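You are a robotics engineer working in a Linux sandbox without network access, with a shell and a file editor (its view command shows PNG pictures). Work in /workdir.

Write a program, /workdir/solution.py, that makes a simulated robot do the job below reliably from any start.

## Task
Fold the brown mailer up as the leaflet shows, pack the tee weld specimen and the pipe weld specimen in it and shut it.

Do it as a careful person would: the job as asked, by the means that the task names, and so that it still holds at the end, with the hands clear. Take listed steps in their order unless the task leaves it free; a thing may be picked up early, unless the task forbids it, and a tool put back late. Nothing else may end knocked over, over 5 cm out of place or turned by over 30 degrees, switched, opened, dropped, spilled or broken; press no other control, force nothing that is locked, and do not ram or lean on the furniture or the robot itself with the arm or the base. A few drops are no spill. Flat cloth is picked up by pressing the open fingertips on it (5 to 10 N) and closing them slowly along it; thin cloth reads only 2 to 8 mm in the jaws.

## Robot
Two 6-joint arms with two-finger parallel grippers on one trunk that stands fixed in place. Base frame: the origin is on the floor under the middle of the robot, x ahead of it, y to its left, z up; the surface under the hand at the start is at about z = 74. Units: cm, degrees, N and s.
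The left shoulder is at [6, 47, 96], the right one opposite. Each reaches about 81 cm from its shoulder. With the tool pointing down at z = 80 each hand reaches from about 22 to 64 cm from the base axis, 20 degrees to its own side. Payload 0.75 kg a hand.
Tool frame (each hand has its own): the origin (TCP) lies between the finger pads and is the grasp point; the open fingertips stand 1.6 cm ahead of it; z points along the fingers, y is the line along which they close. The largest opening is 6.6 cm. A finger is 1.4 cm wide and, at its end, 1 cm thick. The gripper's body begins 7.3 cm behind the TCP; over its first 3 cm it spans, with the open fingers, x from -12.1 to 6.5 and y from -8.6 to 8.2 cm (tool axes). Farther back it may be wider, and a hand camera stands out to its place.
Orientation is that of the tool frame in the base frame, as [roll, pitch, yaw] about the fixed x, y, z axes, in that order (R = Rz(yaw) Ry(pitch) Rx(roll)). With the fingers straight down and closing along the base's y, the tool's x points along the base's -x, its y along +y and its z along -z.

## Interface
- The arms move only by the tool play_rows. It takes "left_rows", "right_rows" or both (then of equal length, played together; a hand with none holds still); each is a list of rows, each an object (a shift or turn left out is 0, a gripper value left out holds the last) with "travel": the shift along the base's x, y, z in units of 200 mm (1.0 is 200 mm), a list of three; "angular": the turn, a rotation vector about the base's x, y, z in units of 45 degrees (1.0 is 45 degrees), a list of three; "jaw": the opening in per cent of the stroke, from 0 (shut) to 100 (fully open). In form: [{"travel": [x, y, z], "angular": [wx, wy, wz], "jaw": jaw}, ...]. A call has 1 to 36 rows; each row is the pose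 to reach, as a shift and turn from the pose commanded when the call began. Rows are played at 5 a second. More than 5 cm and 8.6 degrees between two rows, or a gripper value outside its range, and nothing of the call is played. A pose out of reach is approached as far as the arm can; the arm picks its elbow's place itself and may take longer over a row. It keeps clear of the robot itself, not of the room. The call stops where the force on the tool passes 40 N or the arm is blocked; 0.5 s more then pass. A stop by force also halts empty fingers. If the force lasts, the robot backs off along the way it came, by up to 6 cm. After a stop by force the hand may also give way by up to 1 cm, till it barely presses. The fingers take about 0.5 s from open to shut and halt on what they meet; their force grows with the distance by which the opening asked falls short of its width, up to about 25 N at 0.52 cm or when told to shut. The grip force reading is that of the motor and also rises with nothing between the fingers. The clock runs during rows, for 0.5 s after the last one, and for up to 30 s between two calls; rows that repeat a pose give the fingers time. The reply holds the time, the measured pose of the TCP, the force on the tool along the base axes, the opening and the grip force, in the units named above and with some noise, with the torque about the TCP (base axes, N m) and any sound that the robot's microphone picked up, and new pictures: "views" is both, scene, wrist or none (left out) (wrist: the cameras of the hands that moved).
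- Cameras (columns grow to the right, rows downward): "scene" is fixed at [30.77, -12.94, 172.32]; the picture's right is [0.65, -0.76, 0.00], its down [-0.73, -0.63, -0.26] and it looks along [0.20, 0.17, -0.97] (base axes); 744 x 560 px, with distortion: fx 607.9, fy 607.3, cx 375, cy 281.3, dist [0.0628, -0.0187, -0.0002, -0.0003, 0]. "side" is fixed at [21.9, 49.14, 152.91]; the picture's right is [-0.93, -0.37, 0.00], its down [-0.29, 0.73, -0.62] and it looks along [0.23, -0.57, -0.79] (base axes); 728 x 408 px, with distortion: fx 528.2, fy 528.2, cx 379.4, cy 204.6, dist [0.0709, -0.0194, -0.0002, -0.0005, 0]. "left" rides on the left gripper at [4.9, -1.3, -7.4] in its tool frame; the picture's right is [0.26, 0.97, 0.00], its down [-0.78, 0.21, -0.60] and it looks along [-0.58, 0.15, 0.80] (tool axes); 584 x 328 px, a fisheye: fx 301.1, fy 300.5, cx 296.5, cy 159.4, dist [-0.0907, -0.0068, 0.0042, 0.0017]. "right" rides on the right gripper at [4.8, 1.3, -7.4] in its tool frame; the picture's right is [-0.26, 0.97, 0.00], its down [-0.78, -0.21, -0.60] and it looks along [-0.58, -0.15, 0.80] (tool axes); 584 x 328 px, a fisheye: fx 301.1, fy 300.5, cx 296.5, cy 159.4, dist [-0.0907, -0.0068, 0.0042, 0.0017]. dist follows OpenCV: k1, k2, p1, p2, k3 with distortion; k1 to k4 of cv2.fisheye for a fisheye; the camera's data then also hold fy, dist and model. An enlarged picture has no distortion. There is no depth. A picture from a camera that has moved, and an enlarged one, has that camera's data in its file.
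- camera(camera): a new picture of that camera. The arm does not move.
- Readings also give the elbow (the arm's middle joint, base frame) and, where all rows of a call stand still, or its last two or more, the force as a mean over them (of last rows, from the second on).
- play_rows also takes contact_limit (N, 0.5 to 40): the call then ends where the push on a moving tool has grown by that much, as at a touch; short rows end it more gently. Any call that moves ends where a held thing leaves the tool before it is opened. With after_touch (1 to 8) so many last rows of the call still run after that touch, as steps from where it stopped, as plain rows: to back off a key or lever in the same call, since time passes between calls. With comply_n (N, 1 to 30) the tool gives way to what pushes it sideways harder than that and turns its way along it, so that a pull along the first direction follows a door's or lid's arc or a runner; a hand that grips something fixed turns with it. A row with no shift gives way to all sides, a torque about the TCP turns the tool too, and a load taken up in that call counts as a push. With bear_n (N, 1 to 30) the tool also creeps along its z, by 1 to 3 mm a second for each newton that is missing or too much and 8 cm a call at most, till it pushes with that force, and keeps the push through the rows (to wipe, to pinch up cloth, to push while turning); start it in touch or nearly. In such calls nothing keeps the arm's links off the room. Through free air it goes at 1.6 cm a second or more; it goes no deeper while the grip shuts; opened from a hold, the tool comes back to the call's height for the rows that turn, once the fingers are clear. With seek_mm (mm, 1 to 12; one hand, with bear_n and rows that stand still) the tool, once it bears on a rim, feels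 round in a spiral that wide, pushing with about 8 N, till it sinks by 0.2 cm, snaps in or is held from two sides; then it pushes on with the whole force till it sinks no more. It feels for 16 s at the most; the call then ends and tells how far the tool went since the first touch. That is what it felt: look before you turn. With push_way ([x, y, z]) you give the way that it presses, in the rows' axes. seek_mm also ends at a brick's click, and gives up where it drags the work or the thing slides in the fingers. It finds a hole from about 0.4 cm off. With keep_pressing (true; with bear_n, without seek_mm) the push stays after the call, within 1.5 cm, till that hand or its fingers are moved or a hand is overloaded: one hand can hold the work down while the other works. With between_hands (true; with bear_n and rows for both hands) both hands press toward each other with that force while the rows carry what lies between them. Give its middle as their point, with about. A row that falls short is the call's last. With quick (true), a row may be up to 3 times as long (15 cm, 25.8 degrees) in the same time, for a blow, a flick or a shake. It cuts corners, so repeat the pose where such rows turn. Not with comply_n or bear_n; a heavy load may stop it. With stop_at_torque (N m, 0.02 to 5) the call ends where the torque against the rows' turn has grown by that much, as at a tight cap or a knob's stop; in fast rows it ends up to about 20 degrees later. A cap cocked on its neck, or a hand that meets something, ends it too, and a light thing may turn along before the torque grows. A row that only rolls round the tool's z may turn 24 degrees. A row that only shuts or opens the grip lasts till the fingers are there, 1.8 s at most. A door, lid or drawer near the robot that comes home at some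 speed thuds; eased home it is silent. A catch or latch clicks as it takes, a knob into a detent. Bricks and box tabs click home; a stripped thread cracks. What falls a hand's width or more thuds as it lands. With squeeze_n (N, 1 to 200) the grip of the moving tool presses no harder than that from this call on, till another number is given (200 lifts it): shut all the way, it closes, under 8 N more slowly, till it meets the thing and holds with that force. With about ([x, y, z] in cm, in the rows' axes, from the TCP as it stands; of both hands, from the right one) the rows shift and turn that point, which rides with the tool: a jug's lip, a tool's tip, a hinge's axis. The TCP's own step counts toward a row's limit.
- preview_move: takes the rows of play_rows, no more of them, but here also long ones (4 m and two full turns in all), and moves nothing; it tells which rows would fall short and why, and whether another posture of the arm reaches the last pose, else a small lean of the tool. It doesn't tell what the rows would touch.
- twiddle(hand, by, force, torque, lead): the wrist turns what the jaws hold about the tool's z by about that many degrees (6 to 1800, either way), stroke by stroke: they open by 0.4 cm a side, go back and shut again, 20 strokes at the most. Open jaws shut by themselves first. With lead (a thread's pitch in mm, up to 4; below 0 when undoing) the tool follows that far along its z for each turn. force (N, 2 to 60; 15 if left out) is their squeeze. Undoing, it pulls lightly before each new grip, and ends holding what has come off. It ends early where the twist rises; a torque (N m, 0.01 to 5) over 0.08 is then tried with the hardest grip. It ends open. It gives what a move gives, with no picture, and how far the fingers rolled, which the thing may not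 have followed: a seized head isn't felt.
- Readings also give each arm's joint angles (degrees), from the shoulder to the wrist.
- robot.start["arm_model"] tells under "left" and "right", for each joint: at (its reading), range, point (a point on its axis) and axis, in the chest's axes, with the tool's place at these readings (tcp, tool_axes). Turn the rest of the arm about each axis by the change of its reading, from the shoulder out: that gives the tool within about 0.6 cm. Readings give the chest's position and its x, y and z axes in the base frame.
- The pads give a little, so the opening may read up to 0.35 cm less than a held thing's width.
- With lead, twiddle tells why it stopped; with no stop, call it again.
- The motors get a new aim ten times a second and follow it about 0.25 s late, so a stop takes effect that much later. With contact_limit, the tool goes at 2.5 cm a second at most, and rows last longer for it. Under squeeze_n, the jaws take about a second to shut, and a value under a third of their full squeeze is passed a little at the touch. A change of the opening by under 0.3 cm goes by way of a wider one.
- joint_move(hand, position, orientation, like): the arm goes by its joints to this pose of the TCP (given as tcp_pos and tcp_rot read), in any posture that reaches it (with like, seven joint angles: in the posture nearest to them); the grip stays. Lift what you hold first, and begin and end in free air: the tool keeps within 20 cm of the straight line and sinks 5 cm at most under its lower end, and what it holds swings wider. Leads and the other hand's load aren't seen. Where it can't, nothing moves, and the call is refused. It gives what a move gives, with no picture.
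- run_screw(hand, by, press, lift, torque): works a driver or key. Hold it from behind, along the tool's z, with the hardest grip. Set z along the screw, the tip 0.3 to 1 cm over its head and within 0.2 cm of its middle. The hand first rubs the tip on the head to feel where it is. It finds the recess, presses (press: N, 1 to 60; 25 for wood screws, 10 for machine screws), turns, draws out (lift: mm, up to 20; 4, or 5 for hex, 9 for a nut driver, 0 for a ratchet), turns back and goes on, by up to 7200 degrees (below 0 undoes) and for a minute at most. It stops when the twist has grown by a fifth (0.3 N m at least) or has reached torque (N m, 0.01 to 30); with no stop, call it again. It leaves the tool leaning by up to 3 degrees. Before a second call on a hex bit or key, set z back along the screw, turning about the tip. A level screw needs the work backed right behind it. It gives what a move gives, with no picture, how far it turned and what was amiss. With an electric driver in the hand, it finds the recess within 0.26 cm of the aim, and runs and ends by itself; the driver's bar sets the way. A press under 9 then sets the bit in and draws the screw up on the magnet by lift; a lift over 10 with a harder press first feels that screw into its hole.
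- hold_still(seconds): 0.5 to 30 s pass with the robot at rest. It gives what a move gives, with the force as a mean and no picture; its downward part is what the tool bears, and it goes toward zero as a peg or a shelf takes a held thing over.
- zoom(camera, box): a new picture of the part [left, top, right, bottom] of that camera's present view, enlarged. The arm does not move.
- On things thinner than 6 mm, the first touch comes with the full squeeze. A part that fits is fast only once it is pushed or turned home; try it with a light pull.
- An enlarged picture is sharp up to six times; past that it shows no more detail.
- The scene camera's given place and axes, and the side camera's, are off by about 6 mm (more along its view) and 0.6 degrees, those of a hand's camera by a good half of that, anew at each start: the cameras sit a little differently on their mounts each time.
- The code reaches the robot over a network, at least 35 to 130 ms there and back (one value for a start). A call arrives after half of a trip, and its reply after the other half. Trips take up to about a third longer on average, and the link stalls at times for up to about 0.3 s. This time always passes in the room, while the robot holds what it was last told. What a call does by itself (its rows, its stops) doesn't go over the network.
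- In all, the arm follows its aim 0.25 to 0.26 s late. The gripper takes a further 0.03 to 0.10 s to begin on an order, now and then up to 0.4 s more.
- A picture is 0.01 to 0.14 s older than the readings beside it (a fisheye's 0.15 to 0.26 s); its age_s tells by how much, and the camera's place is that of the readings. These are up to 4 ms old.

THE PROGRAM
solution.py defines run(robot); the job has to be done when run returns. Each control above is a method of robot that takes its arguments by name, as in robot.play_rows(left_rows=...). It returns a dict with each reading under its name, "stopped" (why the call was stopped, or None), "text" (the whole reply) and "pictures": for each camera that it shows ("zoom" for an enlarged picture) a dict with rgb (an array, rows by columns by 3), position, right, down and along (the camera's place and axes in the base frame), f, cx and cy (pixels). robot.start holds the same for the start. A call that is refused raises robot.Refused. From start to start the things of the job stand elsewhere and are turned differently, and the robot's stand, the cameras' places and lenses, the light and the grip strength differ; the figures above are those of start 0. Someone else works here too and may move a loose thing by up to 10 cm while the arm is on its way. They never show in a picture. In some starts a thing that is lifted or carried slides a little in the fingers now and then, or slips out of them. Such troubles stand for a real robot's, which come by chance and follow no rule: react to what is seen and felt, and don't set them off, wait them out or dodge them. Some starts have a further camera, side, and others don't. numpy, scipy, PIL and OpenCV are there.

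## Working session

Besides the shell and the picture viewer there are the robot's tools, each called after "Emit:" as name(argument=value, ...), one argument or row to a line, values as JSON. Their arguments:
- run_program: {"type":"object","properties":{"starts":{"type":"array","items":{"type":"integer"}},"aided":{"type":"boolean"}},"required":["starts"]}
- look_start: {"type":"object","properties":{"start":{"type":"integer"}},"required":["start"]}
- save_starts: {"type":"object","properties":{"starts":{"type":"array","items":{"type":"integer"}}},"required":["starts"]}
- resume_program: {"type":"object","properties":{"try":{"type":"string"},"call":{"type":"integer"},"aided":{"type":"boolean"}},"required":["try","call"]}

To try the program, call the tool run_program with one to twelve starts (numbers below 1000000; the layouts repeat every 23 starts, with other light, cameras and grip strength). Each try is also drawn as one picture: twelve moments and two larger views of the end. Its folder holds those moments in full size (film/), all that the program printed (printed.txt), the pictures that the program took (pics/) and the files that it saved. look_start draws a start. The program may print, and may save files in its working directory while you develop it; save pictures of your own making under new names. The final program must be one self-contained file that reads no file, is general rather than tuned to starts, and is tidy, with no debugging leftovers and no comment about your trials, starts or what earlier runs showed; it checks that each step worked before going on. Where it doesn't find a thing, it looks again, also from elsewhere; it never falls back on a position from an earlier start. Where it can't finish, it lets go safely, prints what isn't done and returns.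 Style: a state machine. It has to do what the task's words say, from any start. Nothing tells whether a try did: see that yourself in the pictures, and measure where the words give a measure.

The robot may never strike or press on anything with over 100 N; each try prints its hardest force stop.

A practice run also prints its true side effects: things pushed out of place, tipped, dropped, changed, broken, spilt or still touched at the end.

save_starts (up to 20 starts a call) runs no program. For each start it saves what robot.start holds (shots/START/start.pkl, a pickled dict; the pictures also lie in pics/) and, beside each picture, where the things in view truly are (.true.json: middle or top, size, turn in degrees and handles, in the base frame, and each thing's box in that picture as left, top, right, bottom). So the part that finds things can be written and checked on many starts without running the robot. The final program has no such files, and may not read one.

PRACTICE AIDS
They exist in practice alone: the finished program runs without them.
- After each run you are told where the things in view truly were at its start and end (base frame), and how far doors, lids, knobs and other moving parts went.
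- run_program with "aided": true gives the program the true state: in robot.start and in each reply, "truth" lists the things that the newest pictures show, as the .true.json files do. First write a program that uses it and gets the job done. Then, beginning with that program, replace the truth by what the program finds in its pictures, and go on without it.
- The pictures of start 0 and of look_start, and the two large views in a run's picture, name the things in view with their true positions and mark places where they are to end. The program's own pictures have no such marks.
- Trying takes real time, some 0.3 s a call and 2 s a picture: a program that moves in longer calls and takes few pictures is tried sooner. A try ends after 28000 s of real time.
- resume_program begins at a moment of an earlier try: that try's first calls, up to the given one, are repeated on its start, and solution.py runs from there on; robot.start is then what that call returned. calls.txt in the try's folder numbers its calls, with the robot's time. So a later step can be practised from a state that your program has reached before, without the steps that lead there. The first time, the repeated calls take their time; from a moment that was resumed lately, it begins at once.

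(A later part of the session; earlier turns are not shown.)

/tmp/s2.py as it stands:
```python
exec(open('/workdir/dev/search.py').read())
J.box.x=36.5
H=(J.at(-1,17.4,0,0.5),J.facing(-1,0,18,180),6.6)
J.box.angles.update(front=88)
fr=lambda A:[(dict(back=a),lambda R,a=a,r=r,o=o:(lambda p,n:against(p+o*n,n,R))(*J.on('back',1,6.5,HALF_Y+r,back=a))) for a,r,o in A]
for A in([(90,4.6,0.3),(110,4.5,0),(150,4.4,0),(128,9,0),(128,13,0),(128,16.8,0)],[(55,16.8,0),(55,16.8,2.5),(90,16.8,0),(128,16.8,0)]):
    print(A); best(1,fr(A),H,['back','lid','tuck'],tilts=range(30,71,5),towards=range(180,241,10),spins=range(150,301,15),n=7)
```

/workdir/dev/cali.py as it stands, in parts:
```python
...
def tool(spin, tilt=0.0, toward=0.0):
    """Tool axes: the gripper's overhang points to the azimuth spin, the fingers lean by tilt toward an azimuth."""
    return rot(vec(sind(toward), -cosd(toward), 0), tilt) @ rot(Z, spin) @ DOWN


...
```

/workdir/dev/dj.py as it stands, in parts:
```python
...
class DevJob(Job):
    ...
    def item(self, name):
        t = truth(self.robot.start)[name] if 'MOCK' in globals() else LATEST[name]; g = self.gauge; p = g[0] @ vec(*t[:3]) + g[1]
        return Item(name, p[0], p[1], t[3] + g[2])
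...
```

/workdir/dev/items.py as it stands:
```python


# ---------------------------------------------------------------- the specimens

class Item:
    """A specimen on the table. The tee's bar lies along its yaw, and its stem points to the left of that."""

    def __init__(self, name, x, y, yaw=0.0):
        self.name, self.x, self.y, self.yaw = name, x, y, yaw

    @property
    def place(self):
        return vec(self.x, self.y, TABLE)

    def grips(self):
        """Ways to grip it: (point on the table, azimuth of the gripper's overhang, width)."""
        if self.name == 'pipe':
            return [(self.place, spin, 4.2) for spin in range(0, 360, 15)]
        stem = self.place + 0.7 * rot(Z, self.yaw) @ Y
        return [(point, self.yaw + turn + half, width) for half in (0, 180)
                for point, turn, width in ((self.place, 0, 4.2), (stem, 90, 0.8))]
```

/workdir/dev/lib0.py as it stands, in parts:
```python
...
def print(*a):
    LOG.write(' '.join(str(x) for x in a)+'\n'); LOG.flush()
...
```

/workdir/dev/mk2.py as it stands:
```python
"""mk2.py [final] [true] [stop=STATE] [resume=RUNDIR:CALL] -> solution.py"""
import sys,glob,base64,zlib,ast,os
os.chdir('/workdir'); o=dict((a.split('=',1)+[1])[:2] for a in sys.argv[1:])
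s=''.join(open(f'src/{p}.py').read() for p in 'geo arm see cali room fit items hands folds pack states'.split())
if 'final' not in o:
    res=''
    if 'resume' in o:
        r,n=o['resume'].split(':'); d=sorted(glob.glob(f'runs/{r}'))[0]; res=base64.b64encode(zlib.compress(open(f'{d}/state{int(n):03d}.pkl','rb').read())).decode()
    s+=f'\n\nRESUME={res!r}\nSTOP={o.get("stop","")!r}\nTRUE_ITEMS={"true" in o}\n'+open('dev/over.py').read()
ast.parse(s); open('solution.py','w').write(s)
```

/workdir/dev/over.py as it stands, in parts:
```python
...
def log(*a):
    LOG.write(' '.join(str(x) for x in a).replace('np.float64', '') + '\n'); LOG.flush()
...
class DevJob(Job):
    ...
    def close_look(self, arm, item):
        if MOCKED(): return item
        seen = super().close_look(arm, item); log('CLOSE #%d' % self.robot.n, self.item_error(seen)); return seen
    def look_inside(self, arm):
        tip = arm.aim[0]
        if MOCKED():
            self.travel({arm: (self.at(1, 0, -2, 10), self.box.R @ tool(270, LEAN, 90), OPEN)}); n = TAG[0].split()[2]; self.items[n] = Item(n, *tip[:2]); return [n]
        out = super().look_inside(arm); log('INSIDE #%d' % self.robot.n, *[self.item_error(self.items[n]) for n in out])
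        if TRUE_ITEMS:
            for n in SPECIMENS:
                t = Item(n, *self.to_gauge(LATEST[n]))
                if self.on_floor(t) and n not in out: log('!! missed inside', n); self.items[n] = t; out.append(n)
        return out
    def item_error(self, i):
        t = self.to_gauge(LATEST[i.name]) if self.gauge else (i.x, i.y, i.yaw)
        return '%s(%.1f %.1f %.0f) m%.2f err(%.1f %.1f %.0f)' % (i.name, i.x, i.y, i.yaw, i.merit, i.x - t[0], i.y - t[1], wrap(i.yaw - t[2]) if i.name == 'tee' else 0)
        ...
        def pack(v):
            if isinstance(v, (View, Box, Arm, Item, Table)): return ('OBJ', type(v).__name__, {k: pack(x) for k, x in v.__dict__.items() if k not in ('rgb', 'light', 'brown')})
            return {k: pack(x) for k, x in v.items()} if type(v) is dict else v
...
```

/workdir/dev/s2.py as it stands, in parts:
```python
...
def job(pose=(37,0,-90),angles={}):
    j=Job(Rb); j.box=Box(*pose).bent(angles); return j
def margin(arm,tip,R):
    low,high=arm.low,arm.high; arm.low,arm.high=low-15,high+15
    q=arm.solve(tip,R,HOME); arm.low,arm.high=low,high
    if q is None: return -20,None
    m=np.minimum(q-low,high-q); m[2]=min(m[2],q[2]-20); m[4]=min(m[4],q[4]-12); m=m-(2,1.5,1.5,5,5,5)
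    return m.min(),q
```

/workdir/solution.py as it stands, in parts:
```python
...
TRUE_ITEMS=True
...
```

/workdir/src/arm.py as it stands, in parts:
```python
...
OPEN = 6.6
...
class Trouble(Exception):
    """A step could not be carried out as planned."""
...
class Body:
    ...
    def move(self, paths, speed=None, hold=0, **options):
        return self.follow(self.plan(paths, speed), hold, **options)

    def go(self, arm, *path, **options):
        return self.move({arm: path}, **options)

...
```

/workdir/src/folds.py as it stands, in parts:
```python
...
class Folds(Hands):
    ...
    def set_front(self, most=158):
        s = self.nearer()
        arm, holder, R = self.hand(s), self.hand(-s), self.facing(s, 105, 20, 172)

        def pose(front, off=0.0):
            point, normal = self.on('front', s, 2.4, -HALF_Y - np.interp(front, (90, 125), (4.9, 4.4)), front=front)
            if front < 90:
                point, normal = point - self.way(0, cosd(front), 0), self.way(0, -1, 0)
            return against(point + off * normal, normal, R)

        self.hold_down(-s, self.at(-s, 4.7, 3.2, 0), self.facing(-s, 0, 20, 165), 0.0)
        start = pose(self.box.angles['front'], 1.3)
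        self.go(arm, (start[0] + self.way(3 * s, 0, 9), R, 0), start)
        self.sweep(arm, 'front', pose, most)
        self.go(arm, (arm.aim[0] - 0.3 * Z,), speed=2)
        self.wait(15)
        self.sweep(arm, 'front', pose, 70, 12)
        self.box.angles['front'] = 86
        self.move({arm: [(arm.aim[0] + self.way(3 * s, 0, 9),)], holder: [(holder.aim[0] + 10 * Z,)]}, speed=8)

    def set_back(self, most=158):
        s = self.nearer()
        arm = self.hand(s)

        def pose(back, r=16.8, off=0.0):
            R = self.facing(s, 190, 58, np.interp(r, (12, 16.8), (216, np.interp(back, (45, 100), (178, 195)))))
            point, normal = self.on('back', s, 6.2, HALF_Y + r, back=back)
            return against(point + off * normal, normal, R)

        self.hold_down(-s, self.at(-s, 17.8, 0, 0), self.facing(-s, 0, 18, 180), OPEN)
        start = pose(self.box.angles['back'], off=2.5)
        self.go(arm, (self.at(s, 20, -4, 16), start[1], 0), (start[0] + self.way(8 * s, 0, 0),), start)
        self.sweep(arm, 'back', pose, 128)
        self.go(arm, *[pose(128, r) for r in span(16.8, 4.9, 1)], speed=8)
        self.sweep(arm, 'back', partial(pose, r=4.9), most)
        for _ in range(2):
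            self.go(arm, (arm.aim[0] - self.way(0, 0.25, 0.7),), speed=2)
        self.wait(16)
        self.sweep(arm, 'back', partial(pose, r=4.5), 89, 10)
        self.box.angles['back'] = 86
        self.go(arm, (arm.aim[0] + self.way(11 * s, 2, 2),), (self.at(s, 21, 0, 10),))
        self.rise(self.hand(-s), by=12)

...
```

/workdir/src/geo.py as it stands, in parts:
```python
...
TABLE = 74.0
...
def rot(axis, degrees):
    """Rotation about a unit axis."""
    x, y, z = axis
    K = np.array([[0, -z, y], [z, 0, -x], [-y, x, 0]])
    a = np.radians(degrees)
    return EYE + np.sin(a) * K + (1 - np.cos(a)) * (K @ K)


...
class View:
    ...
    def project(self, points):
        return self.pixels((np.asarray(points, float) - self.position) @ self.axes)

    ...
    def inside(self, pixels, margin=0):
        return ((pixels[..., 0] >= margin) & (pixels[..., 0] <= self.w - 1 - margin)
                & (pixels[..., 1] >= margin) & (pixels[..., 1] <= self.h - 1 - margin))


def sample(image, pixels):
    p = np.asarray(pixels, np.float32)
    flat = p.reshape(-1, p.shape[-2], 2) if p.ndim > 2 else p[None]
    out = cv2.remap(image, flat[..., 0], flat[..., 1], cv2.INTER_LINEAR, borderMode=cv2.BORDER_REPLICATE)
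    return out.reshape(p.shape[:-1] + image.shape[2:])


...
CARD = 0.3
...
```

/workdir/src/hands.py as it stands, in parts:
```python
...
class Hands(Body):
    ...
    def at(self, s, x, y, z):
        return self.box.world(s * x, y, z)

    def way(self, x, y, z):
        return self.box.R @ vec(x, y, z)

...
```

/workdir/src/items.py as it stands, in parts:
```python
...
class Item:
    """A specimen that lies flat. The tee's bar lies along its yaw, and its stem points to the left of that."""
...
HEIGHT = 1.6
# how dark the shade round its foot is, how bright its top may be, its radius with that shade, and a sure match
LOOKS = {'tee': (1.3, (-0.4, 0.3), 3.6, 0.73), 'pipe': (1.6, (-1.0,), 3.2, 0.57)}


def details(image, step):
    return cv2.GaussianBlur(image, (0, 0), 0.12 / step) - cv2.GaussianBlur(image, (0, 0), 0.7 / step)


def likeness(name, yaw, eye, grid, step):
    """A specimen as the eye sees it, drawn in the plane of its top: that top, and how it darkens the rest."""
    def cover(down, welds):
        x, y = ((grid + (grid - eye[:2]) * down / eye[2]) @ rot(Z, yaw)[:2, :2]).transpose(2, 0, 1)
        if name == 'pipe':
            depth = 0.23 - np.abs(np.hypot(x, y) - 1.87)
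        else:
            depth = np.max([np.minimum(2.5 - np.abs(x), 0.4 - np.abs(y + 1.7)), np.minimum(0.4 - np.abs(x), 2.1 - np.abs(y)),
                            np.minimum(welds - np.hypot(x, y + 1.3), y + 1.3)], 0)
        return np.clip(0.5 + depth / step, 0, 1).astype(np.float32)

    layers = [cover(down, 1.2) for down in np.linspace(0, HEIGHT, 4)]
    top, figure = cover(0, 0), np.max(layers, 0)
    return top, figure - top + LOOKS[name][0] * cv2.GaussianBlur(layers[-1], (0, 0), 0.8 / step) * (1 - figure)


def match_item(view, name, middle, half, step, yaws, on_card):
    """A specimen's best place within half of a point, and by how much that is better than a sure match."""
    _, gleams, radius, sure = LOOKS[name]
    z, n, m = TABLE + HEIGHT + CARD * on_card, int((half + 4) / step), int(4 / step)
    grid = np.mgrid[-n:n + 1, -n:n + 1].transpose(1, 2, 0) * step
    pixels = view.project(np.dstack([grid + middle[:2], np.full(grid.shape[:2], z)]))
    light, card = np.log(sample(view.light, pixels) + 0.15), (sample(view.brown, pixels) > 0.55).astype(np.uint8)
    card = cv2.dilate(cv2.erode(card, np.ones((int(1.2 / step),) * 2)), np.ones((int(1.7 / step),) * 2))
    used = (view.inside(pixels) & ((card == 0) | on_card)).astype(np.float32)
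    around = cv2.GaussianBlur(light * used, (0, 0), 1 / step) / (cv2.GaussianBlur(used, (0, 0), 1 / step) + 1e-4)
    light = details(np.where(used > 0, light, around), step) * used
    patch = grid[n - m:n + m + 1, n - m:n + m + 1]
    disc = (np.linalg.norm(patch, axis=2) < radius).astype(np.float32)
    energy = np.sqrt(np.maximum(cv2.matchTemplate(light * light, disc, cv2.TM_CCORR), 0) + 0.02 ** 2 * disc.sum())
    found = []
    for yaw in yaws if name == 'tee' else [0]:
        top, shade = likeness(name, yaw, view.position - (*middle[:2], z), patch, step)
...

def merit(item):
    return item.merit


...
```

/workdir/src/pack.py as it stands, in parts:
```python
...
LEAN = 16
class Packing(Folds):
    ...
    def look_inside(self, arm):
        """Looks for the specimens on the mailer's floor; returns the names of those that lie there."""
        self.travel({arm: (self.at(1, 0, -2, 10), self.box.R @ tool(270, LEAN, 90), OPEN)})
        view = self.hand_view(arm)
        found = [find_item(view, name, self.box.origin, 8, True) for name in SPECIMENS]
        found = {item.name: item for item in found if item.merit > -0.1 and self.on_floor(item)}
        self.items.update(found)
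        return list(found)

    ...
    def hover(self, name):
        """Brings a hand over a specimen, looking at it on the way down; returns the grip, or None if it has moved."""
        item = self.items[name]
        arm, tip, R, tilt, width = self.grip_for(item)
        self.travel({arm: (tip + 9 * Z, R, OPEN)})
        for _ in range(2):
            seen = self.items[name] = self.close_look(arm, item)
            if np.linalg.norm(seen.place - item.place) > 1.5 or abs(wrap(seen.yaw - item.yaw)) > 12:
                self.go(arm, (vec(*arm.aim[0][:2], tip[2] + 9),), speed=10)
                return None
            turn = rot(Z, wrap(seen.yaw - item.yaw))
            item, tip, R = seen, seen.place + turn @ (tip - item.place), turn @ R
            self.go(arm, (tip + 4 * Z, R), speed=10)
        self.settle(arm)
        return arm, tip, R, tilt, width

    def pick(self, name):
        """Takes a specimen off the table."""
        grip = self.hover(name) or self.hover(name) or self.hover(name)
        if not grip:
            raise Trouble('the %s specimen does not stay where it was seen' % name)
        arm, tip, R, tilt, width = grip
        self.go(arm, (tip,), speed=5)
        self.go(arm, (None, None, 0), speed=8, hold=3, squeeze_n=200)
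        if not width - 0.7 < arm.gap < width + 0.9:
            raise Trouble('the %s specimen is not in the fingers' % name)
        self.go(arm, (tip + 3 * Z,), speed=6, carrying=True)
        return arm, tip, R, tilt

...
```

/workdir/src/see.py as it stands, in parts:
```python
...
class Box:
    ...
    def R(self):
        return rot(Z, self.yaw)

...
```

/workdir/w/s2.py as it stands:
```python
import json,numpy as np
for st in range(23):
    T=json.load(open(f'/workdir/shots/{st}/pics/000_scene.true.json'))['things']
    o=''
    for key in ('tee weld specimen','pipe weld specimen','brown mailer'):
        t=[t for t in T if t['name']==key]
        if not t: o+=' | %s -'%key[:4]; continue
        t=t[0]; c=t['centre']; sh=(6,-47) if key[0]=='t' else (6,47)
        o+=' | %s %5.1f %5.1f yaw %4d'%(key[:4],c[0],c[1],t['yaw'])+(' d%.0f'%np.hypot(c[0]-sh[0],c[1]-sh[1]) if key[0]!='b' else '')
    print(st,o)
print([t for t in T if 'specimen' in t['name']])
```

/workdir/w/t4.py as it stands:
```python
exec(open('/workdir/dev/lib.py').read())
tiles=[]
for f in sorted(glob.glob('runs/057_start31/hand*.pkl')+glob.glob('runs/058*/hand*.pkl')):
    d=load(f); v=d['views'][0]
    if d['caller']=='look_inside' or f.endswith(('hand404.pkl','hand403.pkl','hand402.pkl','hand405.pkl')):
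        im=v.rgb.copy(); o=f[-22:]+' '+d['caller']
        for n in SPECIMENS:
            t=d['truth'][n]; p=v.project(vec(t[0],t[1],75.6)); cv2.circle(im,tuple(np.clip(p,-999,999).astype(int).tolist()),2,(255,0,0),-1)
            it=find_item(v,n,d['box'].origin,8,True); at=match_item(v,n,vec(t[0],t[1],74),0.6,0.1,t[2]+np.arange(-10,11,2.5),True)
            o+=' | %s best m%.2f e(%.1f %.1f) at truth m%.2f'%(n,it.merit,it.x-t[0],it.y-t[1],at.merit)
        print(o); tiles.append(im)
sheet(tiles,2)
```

View /workdir/w/a.png

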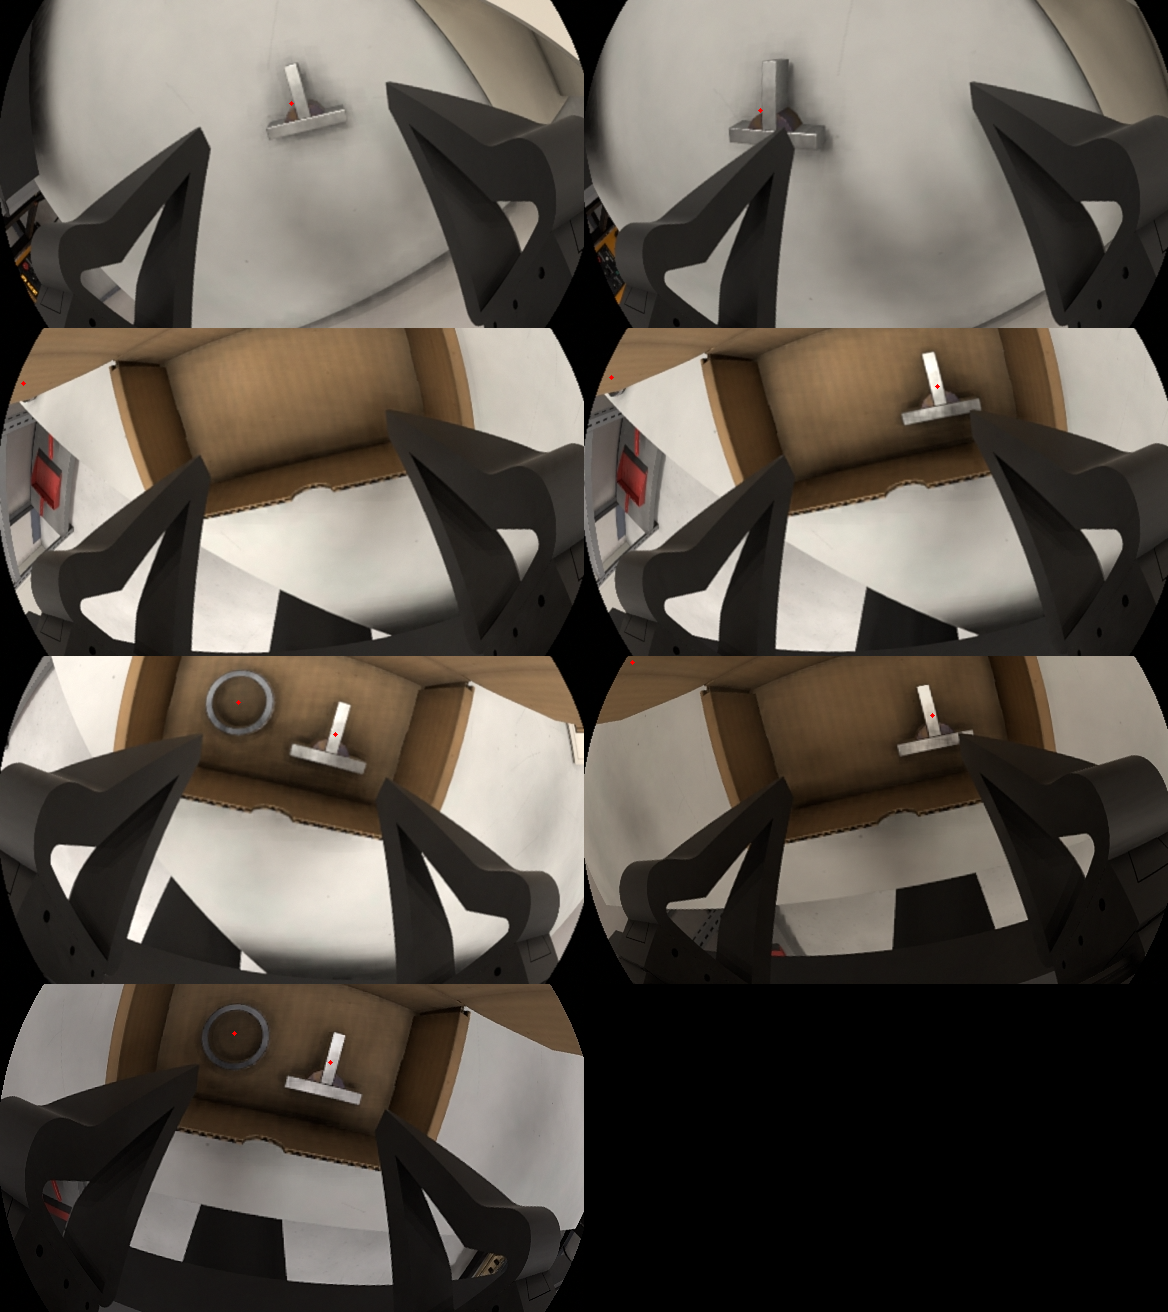

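```bash
cd /workdir; python3 - <<'EOF'
F='src/items.py'
s=open(F).read()
def sub(a,b):
    global s
    assert a in s,a; s=s.replace(a,b)
a=s.index("# how dark the shade round"); b=s.index("def merit(item)")
s=s[:a]+'''# how dark the shade round its foot is, how bright its top may be, its radius with that shade, and a sure match
LOOKS = {'tee': (1.3, (-0.4, 0.3), 3.6, 0.73), 'pipe': (1.6, (-1.0,), 3.2, 0.57)}
ON_CARD = {'tee': (0.0, (1.6,), 3.2, 0.62), 'pipe': (0.0, (2.5,), 2.7, 0.55)}


def details(image, step):
    return cv2.GaussianBlur(image, (0, 0), 0.12 / step) - cv2.GaussianBlur(image, (0, 0), 0.7 / step)


def likeness(name, yaw, eye, grid, step):
    """A specimen as the eye sees it, drawn in the plane of its top: that top, its sides, and the shade round its foot."""
    def cover(down, welds):
        x, y = ((grid + (grid - eye[:2]) * down / eye[2]) @ rot(Z, yaw)[:2, :2]).transpose(2, 0, 1)
        if name == 'pipe':
            depth = 0.23 - np.abs(np.hypot(x, y) - 1.87)
        else:
            depth = np.max([np.minimum(2.5 - np.abs(x), 0.4 - np.abs(y + 1.7)), np.minimum(0.4 - np.abs(x), 2.1 - np.abs(y)),
                            np.minimum(welds - np.hypot(x, y + 1.3), y + 1.3)], 0)
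        return np.clip(0.5 + depth / step, 0, 1).astype(np.float32)

    layers = [cover(down, 1.2) for down in np.linspace(0, HEIGHT, 4)]
    top, figure = cover(0, 0), np.max(layers, 0)
    return top, figure - top, cv2.GaussianBlur(layers[-1], (0, 0), 0.8 / step) * (1 - figure)


def match_item(view, name, middle, half, step, yaws, on_card):
    """A specimen's best place within half of a point, and by how much that is better than a sure match.

    On the table it shows by its brightness and its shade, on card by being grey.
    """
    dark, gleams, radius, sure = (ON_CARD if on_card else LOOKS)[name]
    z, n, m = TABLE + HEIGHT + CARD * on_card, int((half + 4) / step), int(4 / step)
    grid = np.mgrid[-n:n + 1, -n:n + 1].transpose(1, 2, 0) * step
    pixels = view.project(np.dstack([grid + middle[:2], np.full(grid.shape[:2], z)]))
    brown, used = sample(view.brown, pixels), view.inside(pixels).astype(np.float32)
    image = -np.clip(brown, 0, 1) if on_card else np.log(sample(view.light, pixels) + 0.15)
    if not on_card:
        card = cv2.erode((brown > 0.55).astype(np.uint8), np.ones((int(1.2 / step),) * 2))
        used *= cv2.dilate(card, np.ones((int(1.7 / step),) * 2)) == 0
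    around = cv2.GaussianBlur(image * used, (0, 0), 1 / step) / (cv2.GaussianBlur(used, (0, 0), 1 / step) + 1e-4)
    image = details(np.where(used > 0, image, around), step) * used
    patch = grid[n - m:n + m + 1, n - m:n + m + 1]
    disc = (np.linalg.norm(patch, axis=2) < radius).astype(np.float32)
    noise = 0.06 if on_card else 0.02
    energy = np.sqrt(np.maximum(cv2.matchTemplate(image * image, disc, cv2.TM_CCORR), 0) + noise ** 2 * disc.sum())
    found = []
    for yaw in yaws if name == 'tee' else [0]:
        top, sides, shade = likeness(name, yaw, view.position - (*middle[:2], z), patch, step)
        for gleam in gleams:
            model = details(gleam * top + (sides if on_card else -sides) - dark * shade, step) * disc
            score = cv2.matchTemplate(image, model / np.linalg.norm(model), cv2.TM_CCORR) / energy
            i, j = np.unravel_index(score.argmax(), score.shape)
            found.append(Item(name, *grid[i + m, j + m] + middle[:2], yaw, score[i, j] - sure))
    return max(found, key=merit)


'''+s[b:]
open(F,'w').write(s)
F='src/folds.py'
s=open(F).read()
sub("        self.box.angles['front'] = 86\n        self.move({arm","        self.box.angles.update(front=87, fearR=-8, fearL=-8)\n        self.move({arm")
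sub("        self.box.angles['back'] = 86\n        self.go(arm, (arm.aim[0] + self.way(11","        self.box.angles.update(back=86, bearR=-8, bearL=-8)\n        self.go(arm, (arm.aim[0] + self.way(11")
open(F,'w').write(s)
EOF
python3 w/t4.py; cat > w/t1.py <<'EOF'
exec(open('/workdir/dev/s2.py').read())
for pose in [(35.5,0,-90),(33,3,-96),(33,-3,-84)]:
  j=job(pose,A8); print([(l,y,margin(j.right,j.at(1,0,y,10),j.box.R@tool(270,l,90))[1].round()) for l,y in ((16,-2),(26,-3))])
EOF
python3 w/t1.py
```

```text
57_start31/hand402.pkl close_look | tee best m-0.62 e(-12.6 45.6) at truth m-0.57 | pipe best m-0.55 e(-20.9 -28.6) at truth m-0.55
57_start31/hand405.pkl close_look | tee best m-0.62 e(-7.4 45.6) at truth m-0.50 | pipe best m-0.55 e(-20.9 -28.6) at truth m-0.55
57_start31/hand415.pkl look_inside | tee best m-0.15 e(-3.4 38.4) at truth m-0.62 | pipe best m-0.28 e(-18.5 -32.6) at truth m-0.44
57_start31/hand442.pkl look_inside | tee best m0.29 e(0.2 0.1) at truth m0.29 | pipe best m-0.15 e(-12.9 -29.5) at truth m-0.38
57_start31/hand471.pkl look_inside | tee best m0.29 e(0.0 0.0) at truth m0.30 | pipe best m0.40 e(0.0 -0.1) at truth m0.39
58_start52/hand398.pkl look_inside | tee best m0.26 e(-0.1 0.1) at truth m0.26 | pipe best m-0.15 e(-16.7 -24.1) at truth m-0.51
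58_start52/hand426.pkl look_inside | tee best m0.29 e(-0.1 -0.0) at truth m0.29 | pipe best m0.39 e(-0.1 0.0) at truth m0.40
[(16, -2, array([  65.,   39.,   71.,  -16.,   63., -108.])), (26, -3, array([ 70.,  37.,  78., -29.,  59., -96.]))]
[(16, -2, array([  69.,   45.,   61.,  -16.,   71., -100.])), (26, -3, array([ 74.,  44.,  66., -28.,  68., -90.]))]
[(16, -2, array([  66.,   31.,   86.,  -17.,   55., -111.])), (26, -3, array([ 71.,  29.,  93., -31.,  51., -96.]))]
```

```bash
cd /workdir; python3 - <<'EOF'
def edit(F,*pairs):
    s=open(F).read()
    for a,b in pairs:
        assert a in s,a; s=s.replace(a,b)
    open(F,'w').write(s)
edit('src/items.py',("3.2, 0.62), 'pipe': (0.0, (2.5,), 2.7, 0.55)","3.2, 0.66), 'pipe': (0.0, (2.5,), 2.7, 0.62)"))
edit('src/pack.py',("(self.at(1, 0, -2, 10), self.box.R @ tool(270, LEAN, 90), OPEN)","(self.at(1, 0, -3, 10), self.box.R @ tool(270, 26, 90), OPEN)"),
("item.merit > -0.1 and","item.merit > 0 and"),
("""                return seen
        raise Trouble('the %s specimen is not where it was' % item.name)
""","""                return seen
        return None
"""),
("""            seen = self.items[name] = self.close_look(arm, item)
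            if np.linalg.norm""","""            seen = self.close_look(arm, item)
            self.items[name] = seen or item
            if not seen or np.linalg.norm"""),
("does not stay where it was seen","is not where it was seen"))
edit('dev/over.py',("log('CLOSE #%d' % self.robot.n, self.item_error(seen)); return seen","log('CLOSE #%d' % self.robot.n, self.item_error(seen) if seen else 'err(9 9 9) none'); return seen"),
("        if TRUE_ITEMS:\n","        if self.gauge:\n"),
("log('!! missed inside', n); self.items[n] = t; out.append(n)","log('!! missed inside', n)"))
EOF
python3 dev/mk2.py; OMP_NUM_THREADS=1 python3 dev/mock.py 14 n & OMP_NUM_THREADS=1 python3 dev/mock.py 8 n; wait; grep -E "^!!|^==" w/mock14/log.txt w/mock8/log.txt | head
```

```text
calls 417 pictures 72 time 805
calls 440 pictures 78 time 842
w/mock14/log.txt:!! not reached: making room
w/mock14/log.txt:== DONE t805 {'lid': -0.0, 'tuck': None, 'front': -0.0, 'back': -0.0}
w/mock8/log.txt:!! not reached: making room
w/mock8/log.txt:== DONE t842 {'lid': -0.0, 'tuck': -0.0, 'front': None, 'back': -0.0}
```

Emit:
run_program(
  starts=[60,62,63,65,66,67,71,72,74,78],
  aided=true,
)

```text
start 60: the program ran to its end; ended at 402 s after 213 calls; force stops 1, the hardest at 40 N; side effects: none; picture: runs/059_start60/film.png
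truly, at the start (base frame, cm): brown mailer middle [36.5, -0.2, 74.1], turned -88.0 degrees; tee weld specimen middle [54.1, -17.2, 74.8], turned -37.0 degrees; brown mailer inside top [36.9, -0.2, 74.3], turned -88.0 degrees; pipe weld specimen middle [53.1, 17.1, 74.8], turned 166.0 degrees; brown mailer right front ear middle [29.0, -11.7, 74.1], turned to -0.0 degrees (shut 90.0, open 0.0); brown mailer right outer wall middle [37.0, -12.5, 74.1], turned to -0.0 degrees (shut 90.0, open 0.0); brown mailer right wall top middle [37.1, -15.7, 74.1], turned to -0.0 degrees (shut 90.0, open 0.0); brown mailer right inner wall middle [37.3, -18.9, 74.1], turned to -0.0 degrees (shut 90.0, open 0.0); brown mailer right back ear middle [44.9, -11.1, 74.1], turned to 0.0 degrees (shut 90.0, open 0.0); brown mailer front wall middle [28.5, -0.5, 74.1], turned to -0.0 degrees (shut 90.0, open 0.0); brown mailer back wall middle [44.6, 0.2, 74.1], turned to -0.0 degrees (shut 90.0, open 0.0); brown mailer right lid wing middle [53.0, -9.9, 74.1], turned to 0.0 degrees (shut 90.0, open 0.0); brown mailer lid middle [52.6, 0.5, 74.1], turned to -0.0 degrees (shut 90.0, open 0.0); brown mailer left front ear middle [28.1, 10.8, 74.1], turned to -0.0 degrees (shut 90.0, open 0.0); brown mailer left outer wall middle [36.0, 12.1, 74.1], turned to -0.0 degrees (shut 90.0, open 0.0); brown mailer left back ear middle [44.0, 11.4, 74.1], turned to 0.0 degrees (shut 90.0, open 0.0)
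truly, at the end (base frame, cm): brown mailer middle [41.1, 0.0, 77.4], turned -85.0 degrees; tee weld specimen middle [49.8, -22.3, 74.8], turned -36.0 degrees; brown mailer inside top [41.5, 0.1, 77.3], turned -85.0 degrees; pipe weld specimen middle [48.6, 21.6, 74.8], turned 166.0 degrees; brown mailer right front ear middle [39.3, -11.4, 83.1], turned to -1.1 degrees (shut 90.0, open 0.0); brown mailer left front ear middle [37.2, 11.0, 83.1], turned to -1.0 degrees (shut 90.0, open 0.0); brown mailer right inner wall middle [42.9, -18.6, 77.4], turned to -0.0 degrees (shut 90.0, open 0.0); brown mailer right wall top middle [42.6, -15.5, 77.4], turned to 0.4 degrees (shut 90.0, open 0.0); brown mailer left inner wall middle [39.4, 18.8, 77.4], turned to -0.1 degrees (shut 90.0, open 0.0); brown mailer right outer wall middle [42.3, -12.2, 77.4], turned to 0.2 degrees (shut 90.0, open 0.0); brown mailer left wall top middle [39.7, 15.6, 77.4], turned to 0.3 degrees (shut 90.0, open 0.0); brown mailer front wall middle [38.3, -0.2, 83.2], turned to 77.4 degrees (shut 90.0, open 0.0); brown mailer left outer wall middle [40.0, 12.3, 77.4], turned to 0.2 degrees (shut 90.0, open 0.0); brown mailer right back ear middle [49.0, -10.5, 74.2], turned to 0.0 degrees (shut 90.0, open 0.0); brown mailer left back ear middle [46.9, 11.9, 74.2], turned to 0.7 degrees (shut 90.0, open 0.0); brown mailer left lid wing middle [55.1, 11.7, 74.2], turned to 0.7 degrees (shut 90.0, open 0.0)
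truly, parts that move: brown mailer right front ear turns from 90 (shut) to 0 (open) degrees: -0 at the start, -6.9 to -0 on the way, -1.1 at the end; brown mailer right outer wall turns from 90 (shut) to 0 (open) degrees: -0 at the start, -0.1 to 1 on the way, 0.2 at the end; brown mailer right wall top turns from 90 (shut) to 0 (open) degrees: -0 at the start, -0 to 0.6 on the way, 0.4 at the end; brown mailer right inner wall turns from 90 (shut) to 0 (open) degrees: -0 at the start, -0 to -0 on the way, -0 at the end; brown mailer right back ear turns from 90 (shut) to 0 (open) degrees: 0 at the start, 0 to 0 on the way, 0 at the end; brown mailer front wall turns from 90 (shut) to 0 (open) degrees: -0 at the start, -0 to 138.2 on the way, 77.4 at the end; brown mailer back wall turns from 90 (shut) to 0 (open) degrees: -0 at the start, -0 to 80.5 on the way, 37.9 at the end; brown mailer right lid wing turns from 90 (shut) to 0 (open) degrees: 0 at the start, -17.4 to 82.7 on the way, 3.8 at the end

start 62: the program ran to its end; ended at 1116 s after 511 calls; force stops 0; side effects: none; picture: runs/059_start62/film.png
truly, at the start (base frame, cm): brown mailer middle [31.3, 6.4, 74.1], turned -100.0 degrees; tee weld specimen middle [47.8, -19.8, 74.8], turned 165.0 degrees; brown mailer inside top [31.7, 6.4, 74.3], turned -100.0 degrees; pipe weld specimen middle [54.7, 38.2, 74.8], turned 22.0 degrees; brown mailer right back ear middle [37.1, -6.0, 74.1], turned to 0.0 degrees (shut 90.0, open 0.0); brown mailer right wall top middle [28.5, -8.9, 74.1], turned to -0.0 degrees (shut 90.0, open 0.0); brown mailer right outer wall middle [29.1, -5.7, 74.1], turned to -0.0 degrees (shut 90.0, open 0.0); brown mailer right inner wall middle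 [28.0, -12.1, 74.1], turned to -0.0 degrees (shut 90.0, open 0.0); brown mailer left inner wall middle [34.6, 24.9, 74.1], turned to -0.0 degrees (shut 90.0, open 0.0); brown mailer left wall top middle [34.0, 21.8, 74.1], turned to -0.0 degrees (shut 90.0, open 0.0); brown mailer right lid wing middle [45.3, -6.6, 74.1], turned to 0.0 degrees (shut 90.0, open 0.0); brown mailer left outer wall middle [33.4, 18.5, 74.1], turned to -0.0 degrees (shut 90.0, open 0.0); brown mailer right front ear middle [21.5, -3.2, 74.1], turned to -0.0 degrees (shut 90.0, open 0.0); brown mailer left front ear middle [25.4, 18.9, 74.1], turned to -0.0 degrees (shut 90.0, open 0.0); brown mailer back wall middle [39.3, 5.0, 74.1], turned to -0.0 degrees (shut 90.0, open 0.0); brown mailer left back ear middle [41.1, 16.1, 74.1], turned to 0.0 degrees (shut 90.0, open 0.0)
truly, at the end (base frame, cm): brown mailer middle [37.8, 0.0, 74.1], turned -90.0 degrees; tee weld specimen middle [38.1, -3.5, 75.1], turned 88.0 degrees; brown mailer inside top [38.2, 0.0, 74.3], turned -90.0 degrees; pipe weld specimen middle [37.1, 3.4, 75.1], turned -12.0 degrees; brown mailer left wall top middle [37.8, 9.0, 80.1], turned to 82.7 degrees (shut 90.0, open 0.0); brown mailer right wall top middle [37.8, -9.0, 80.1], turned to 81.7 degrees (shut 90.0, open 0.0); brown mailer left front ear middle [34.9, 9.0, 77.0], turned to 89.4 degrees (shut 90.0, open 0.0); brown mailer left outer wall middle [37.8, 9.3, 77.1], turned to 89.6 degrees (shut 90.0, open 0.0); brown mailer left inner wall middle [37.8, 8.6, 77.3], turned to 96.6 degrees (shut 90.0, open 0.0); brown mailer left lid wing middle [37.9, 7.8, 77.7], turned to 101.4 degrees (shut 90.0, open 0.0); brown mailer right front ear middle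 [34.8, -9.0, 77.0], turned to 89.4 degrees (shut 90.0, open 0.0); brown mailer right outer wall middle [37.8, -9.4, 77.1], turned to 89.6 degrees (shut 90.0, open 0.0); brown mailer left back ear middle [40.6, 9.0, 76.9], turned to 89.5 degrees (shut 90.0, open 0.0); brown mailer right inner wall middle [37.8, -8.7, 77.3], turned to 97.5 degrees (shut 90.0, open 0.0); brown mailer right lid wing middle [37.9, -8.1, 77.7], turned to 92.6 degrees (shut 90.0, open 0.0); brown mailer right back ear middle [40.6, -9.0, 76.9], turned to 89.5 degrees (shut 90.0, open 0.0)
truly, parts that move: brown mailer right back ear turns from 90 (shut) to 0 (open) degrees: 0 at the start, -32 to 141.9 on the way, 89.5 at the end; brown mailer right wall top turns from 90 (shut) to 0 (open) degrees: -0 at the start, -0 to 99.3 on the way, 81.7 at the end; brown mailer right outer wall turns from 90 (shut) to 0 (open) degrees: -0 at the start, -0.1 to 90.4 on the way, 89.6 at the end; brown mailer right inner wall turns from 90 (shut) to 0 (open) degrees: -0 at the start, -0 to 109.7 on the way, 97.5 at the end; brown mailer left inner wall turns from 90 (shut) to 0 (open) degrees: -0 at the start, -0.1 to 101.7 on the way, 96.6 at the end; brown mailer left wall top turns from 90 (shut) to 0 (open) degrees: -0 at the start, -0.7 to 99.2 on the way, 82.7 at the end; brown mailer right lid wing turns from 90 (shut) to 0 (open) degrees: 0 at the start, -15.3 to 157.2 on the way, 92.6 at the end; brown mailer left outer wall turns from 90 (shut) to 0 (open) degrees: -0 at the start, -0.1 to 90.4 on the way, 89.6 at the end

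start 63: the program ran to its end; ended at 384 s after 198 calls; force stops 1, the hardest at 40 N; side effects: none; picture: runs/059_start63/film.png
truly, at the start (base frame, cm): brown mailer middle [32.0, 1.5, 74.1], turned -92.0 degrees; tee weld specimen middle [46.1, -19.8, 74.8], turned 7.0 degrees; brown mailer inside top [32.4, 1.4, 74.3], turned -92.0 degrees; pipe weld specimen middle [53.6, 18.7, 74.8], turned -102.0 degrees; brown mailer right outer wall middle [31.6, -10.8, 74.1], turned to -0.0 degrees (shut 90.0, open 0.0); brown mailer right wall top middle [31.5, -14.1, 74.1], turned to -0.0 degrees (shut 90.0, open 0.0); brown mailer right inner wall middle [31.3, -17.3, 74.1], turned to -0.0 degrees (shut 90.0, open 0.0); brown mailer right back ear middle [39.6, -10.1, 74.1], turned to 0.0 degrees (shut 90.0, open 0.0); brown mailer right front ear middle [23.7, -9.5, 74.1], turned to -0.0 degrees (shut 90.0, open 0.0); brown mailer left inner wall middle [32.7, 20.2, 74.1], turned to -0.0 degrees (shut 90.0, open 0.0); brown mailer left wall top middle [32.5, 17.0, 74.1], turned to -0.0 degrees (shut 90.0, open 0.0); brown mailer left outer wall middle [32.4, 13.8, 74.1], turned to -0.0 degrees (shut 90.0, open 0.0); brown mailer left back ear middle [40.3, 12.4, 74.1], turned to 0.0 degrees (shut 90.0, open 0.0); brown mailer right lid wing middle [47.7, -9.4, 74.1], turned to 0.0 degrees (shut 90.0, open 0.0); brown mailer back wall middle [40.1, 1.2, 74.1], turned to -0.0 degrees (shut 90.0, open 0.0); brown mailer left front ear middle [24.4, 13.0, 74.1], turned to -0.0 degrees (shut 90.0, open 0.0)
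truly, at the end (base frame, cm): brown mailer middle [39.9, -0.7, 75.7], turned -84.0 degrees; tee weld specimen middle [47.4, -24.7, 74.8], turned 8.0 degrees; brown mailer inside top [40.4, -0.7, 75.8], turned -84.0 degrees; pipe weld specimen middle [48.6, 23.2, 74.8], turned -103.0 degrees; brown mailer right front ear middle [36.3, -12.4, 80.1], turned to -1.3 degrees (shut 90.0, open 0.0); brown mailer left front ear middle [34.1, 10.0, 80.1], turned to -1.3 degrees (shut 90.0, open 0.0); brown mailer right inner wall middle [41.8, -19.4, 75.7], turned to -0.0 degrees (shut 90.0, open 0.0); brown mailer right wall top middle [41.4, -16.2, 75.7], turned to -0.0 degrees (shut 90.0, open 0.0); brown mailer left inner wall middle [38.1, 18.0, 75.7], turned to -0.0 degrees (shut 90.0, open 0.0); brown mailer right outer wall middle [41.1, -13.0, 75.7], turned to -0.0 degrees (shut 90.0, open 0.0); brown mailer left wall top middle [38.4, 14.8, 75.7], turned to -0.0 degrees (shut 90.0, open 0.0); brown mailer front wall middle [35.3, -1.2, 80.2], turned to 76.6 degrees (shut 90.0, open 0.0); brown mailer left outer wall middle [38.7, 11.5, 75.7], turned to 0.0 degrees (shut 90.0, open 0.0); brown mailer right back ear middle [48.5, -11.2, 75.2], turned to 0.0 degrees (shut 90.0, open 0.0); brown mailer left back ear middle [46.4, 11.2, 75.2], turned to 0.3 degrees (shut 90.0, open 0.0); brown mailer left lid wing middle [54.0, 11.0, 78.0], turned to 0.3 degrees (shut 90.0, open 0.0)
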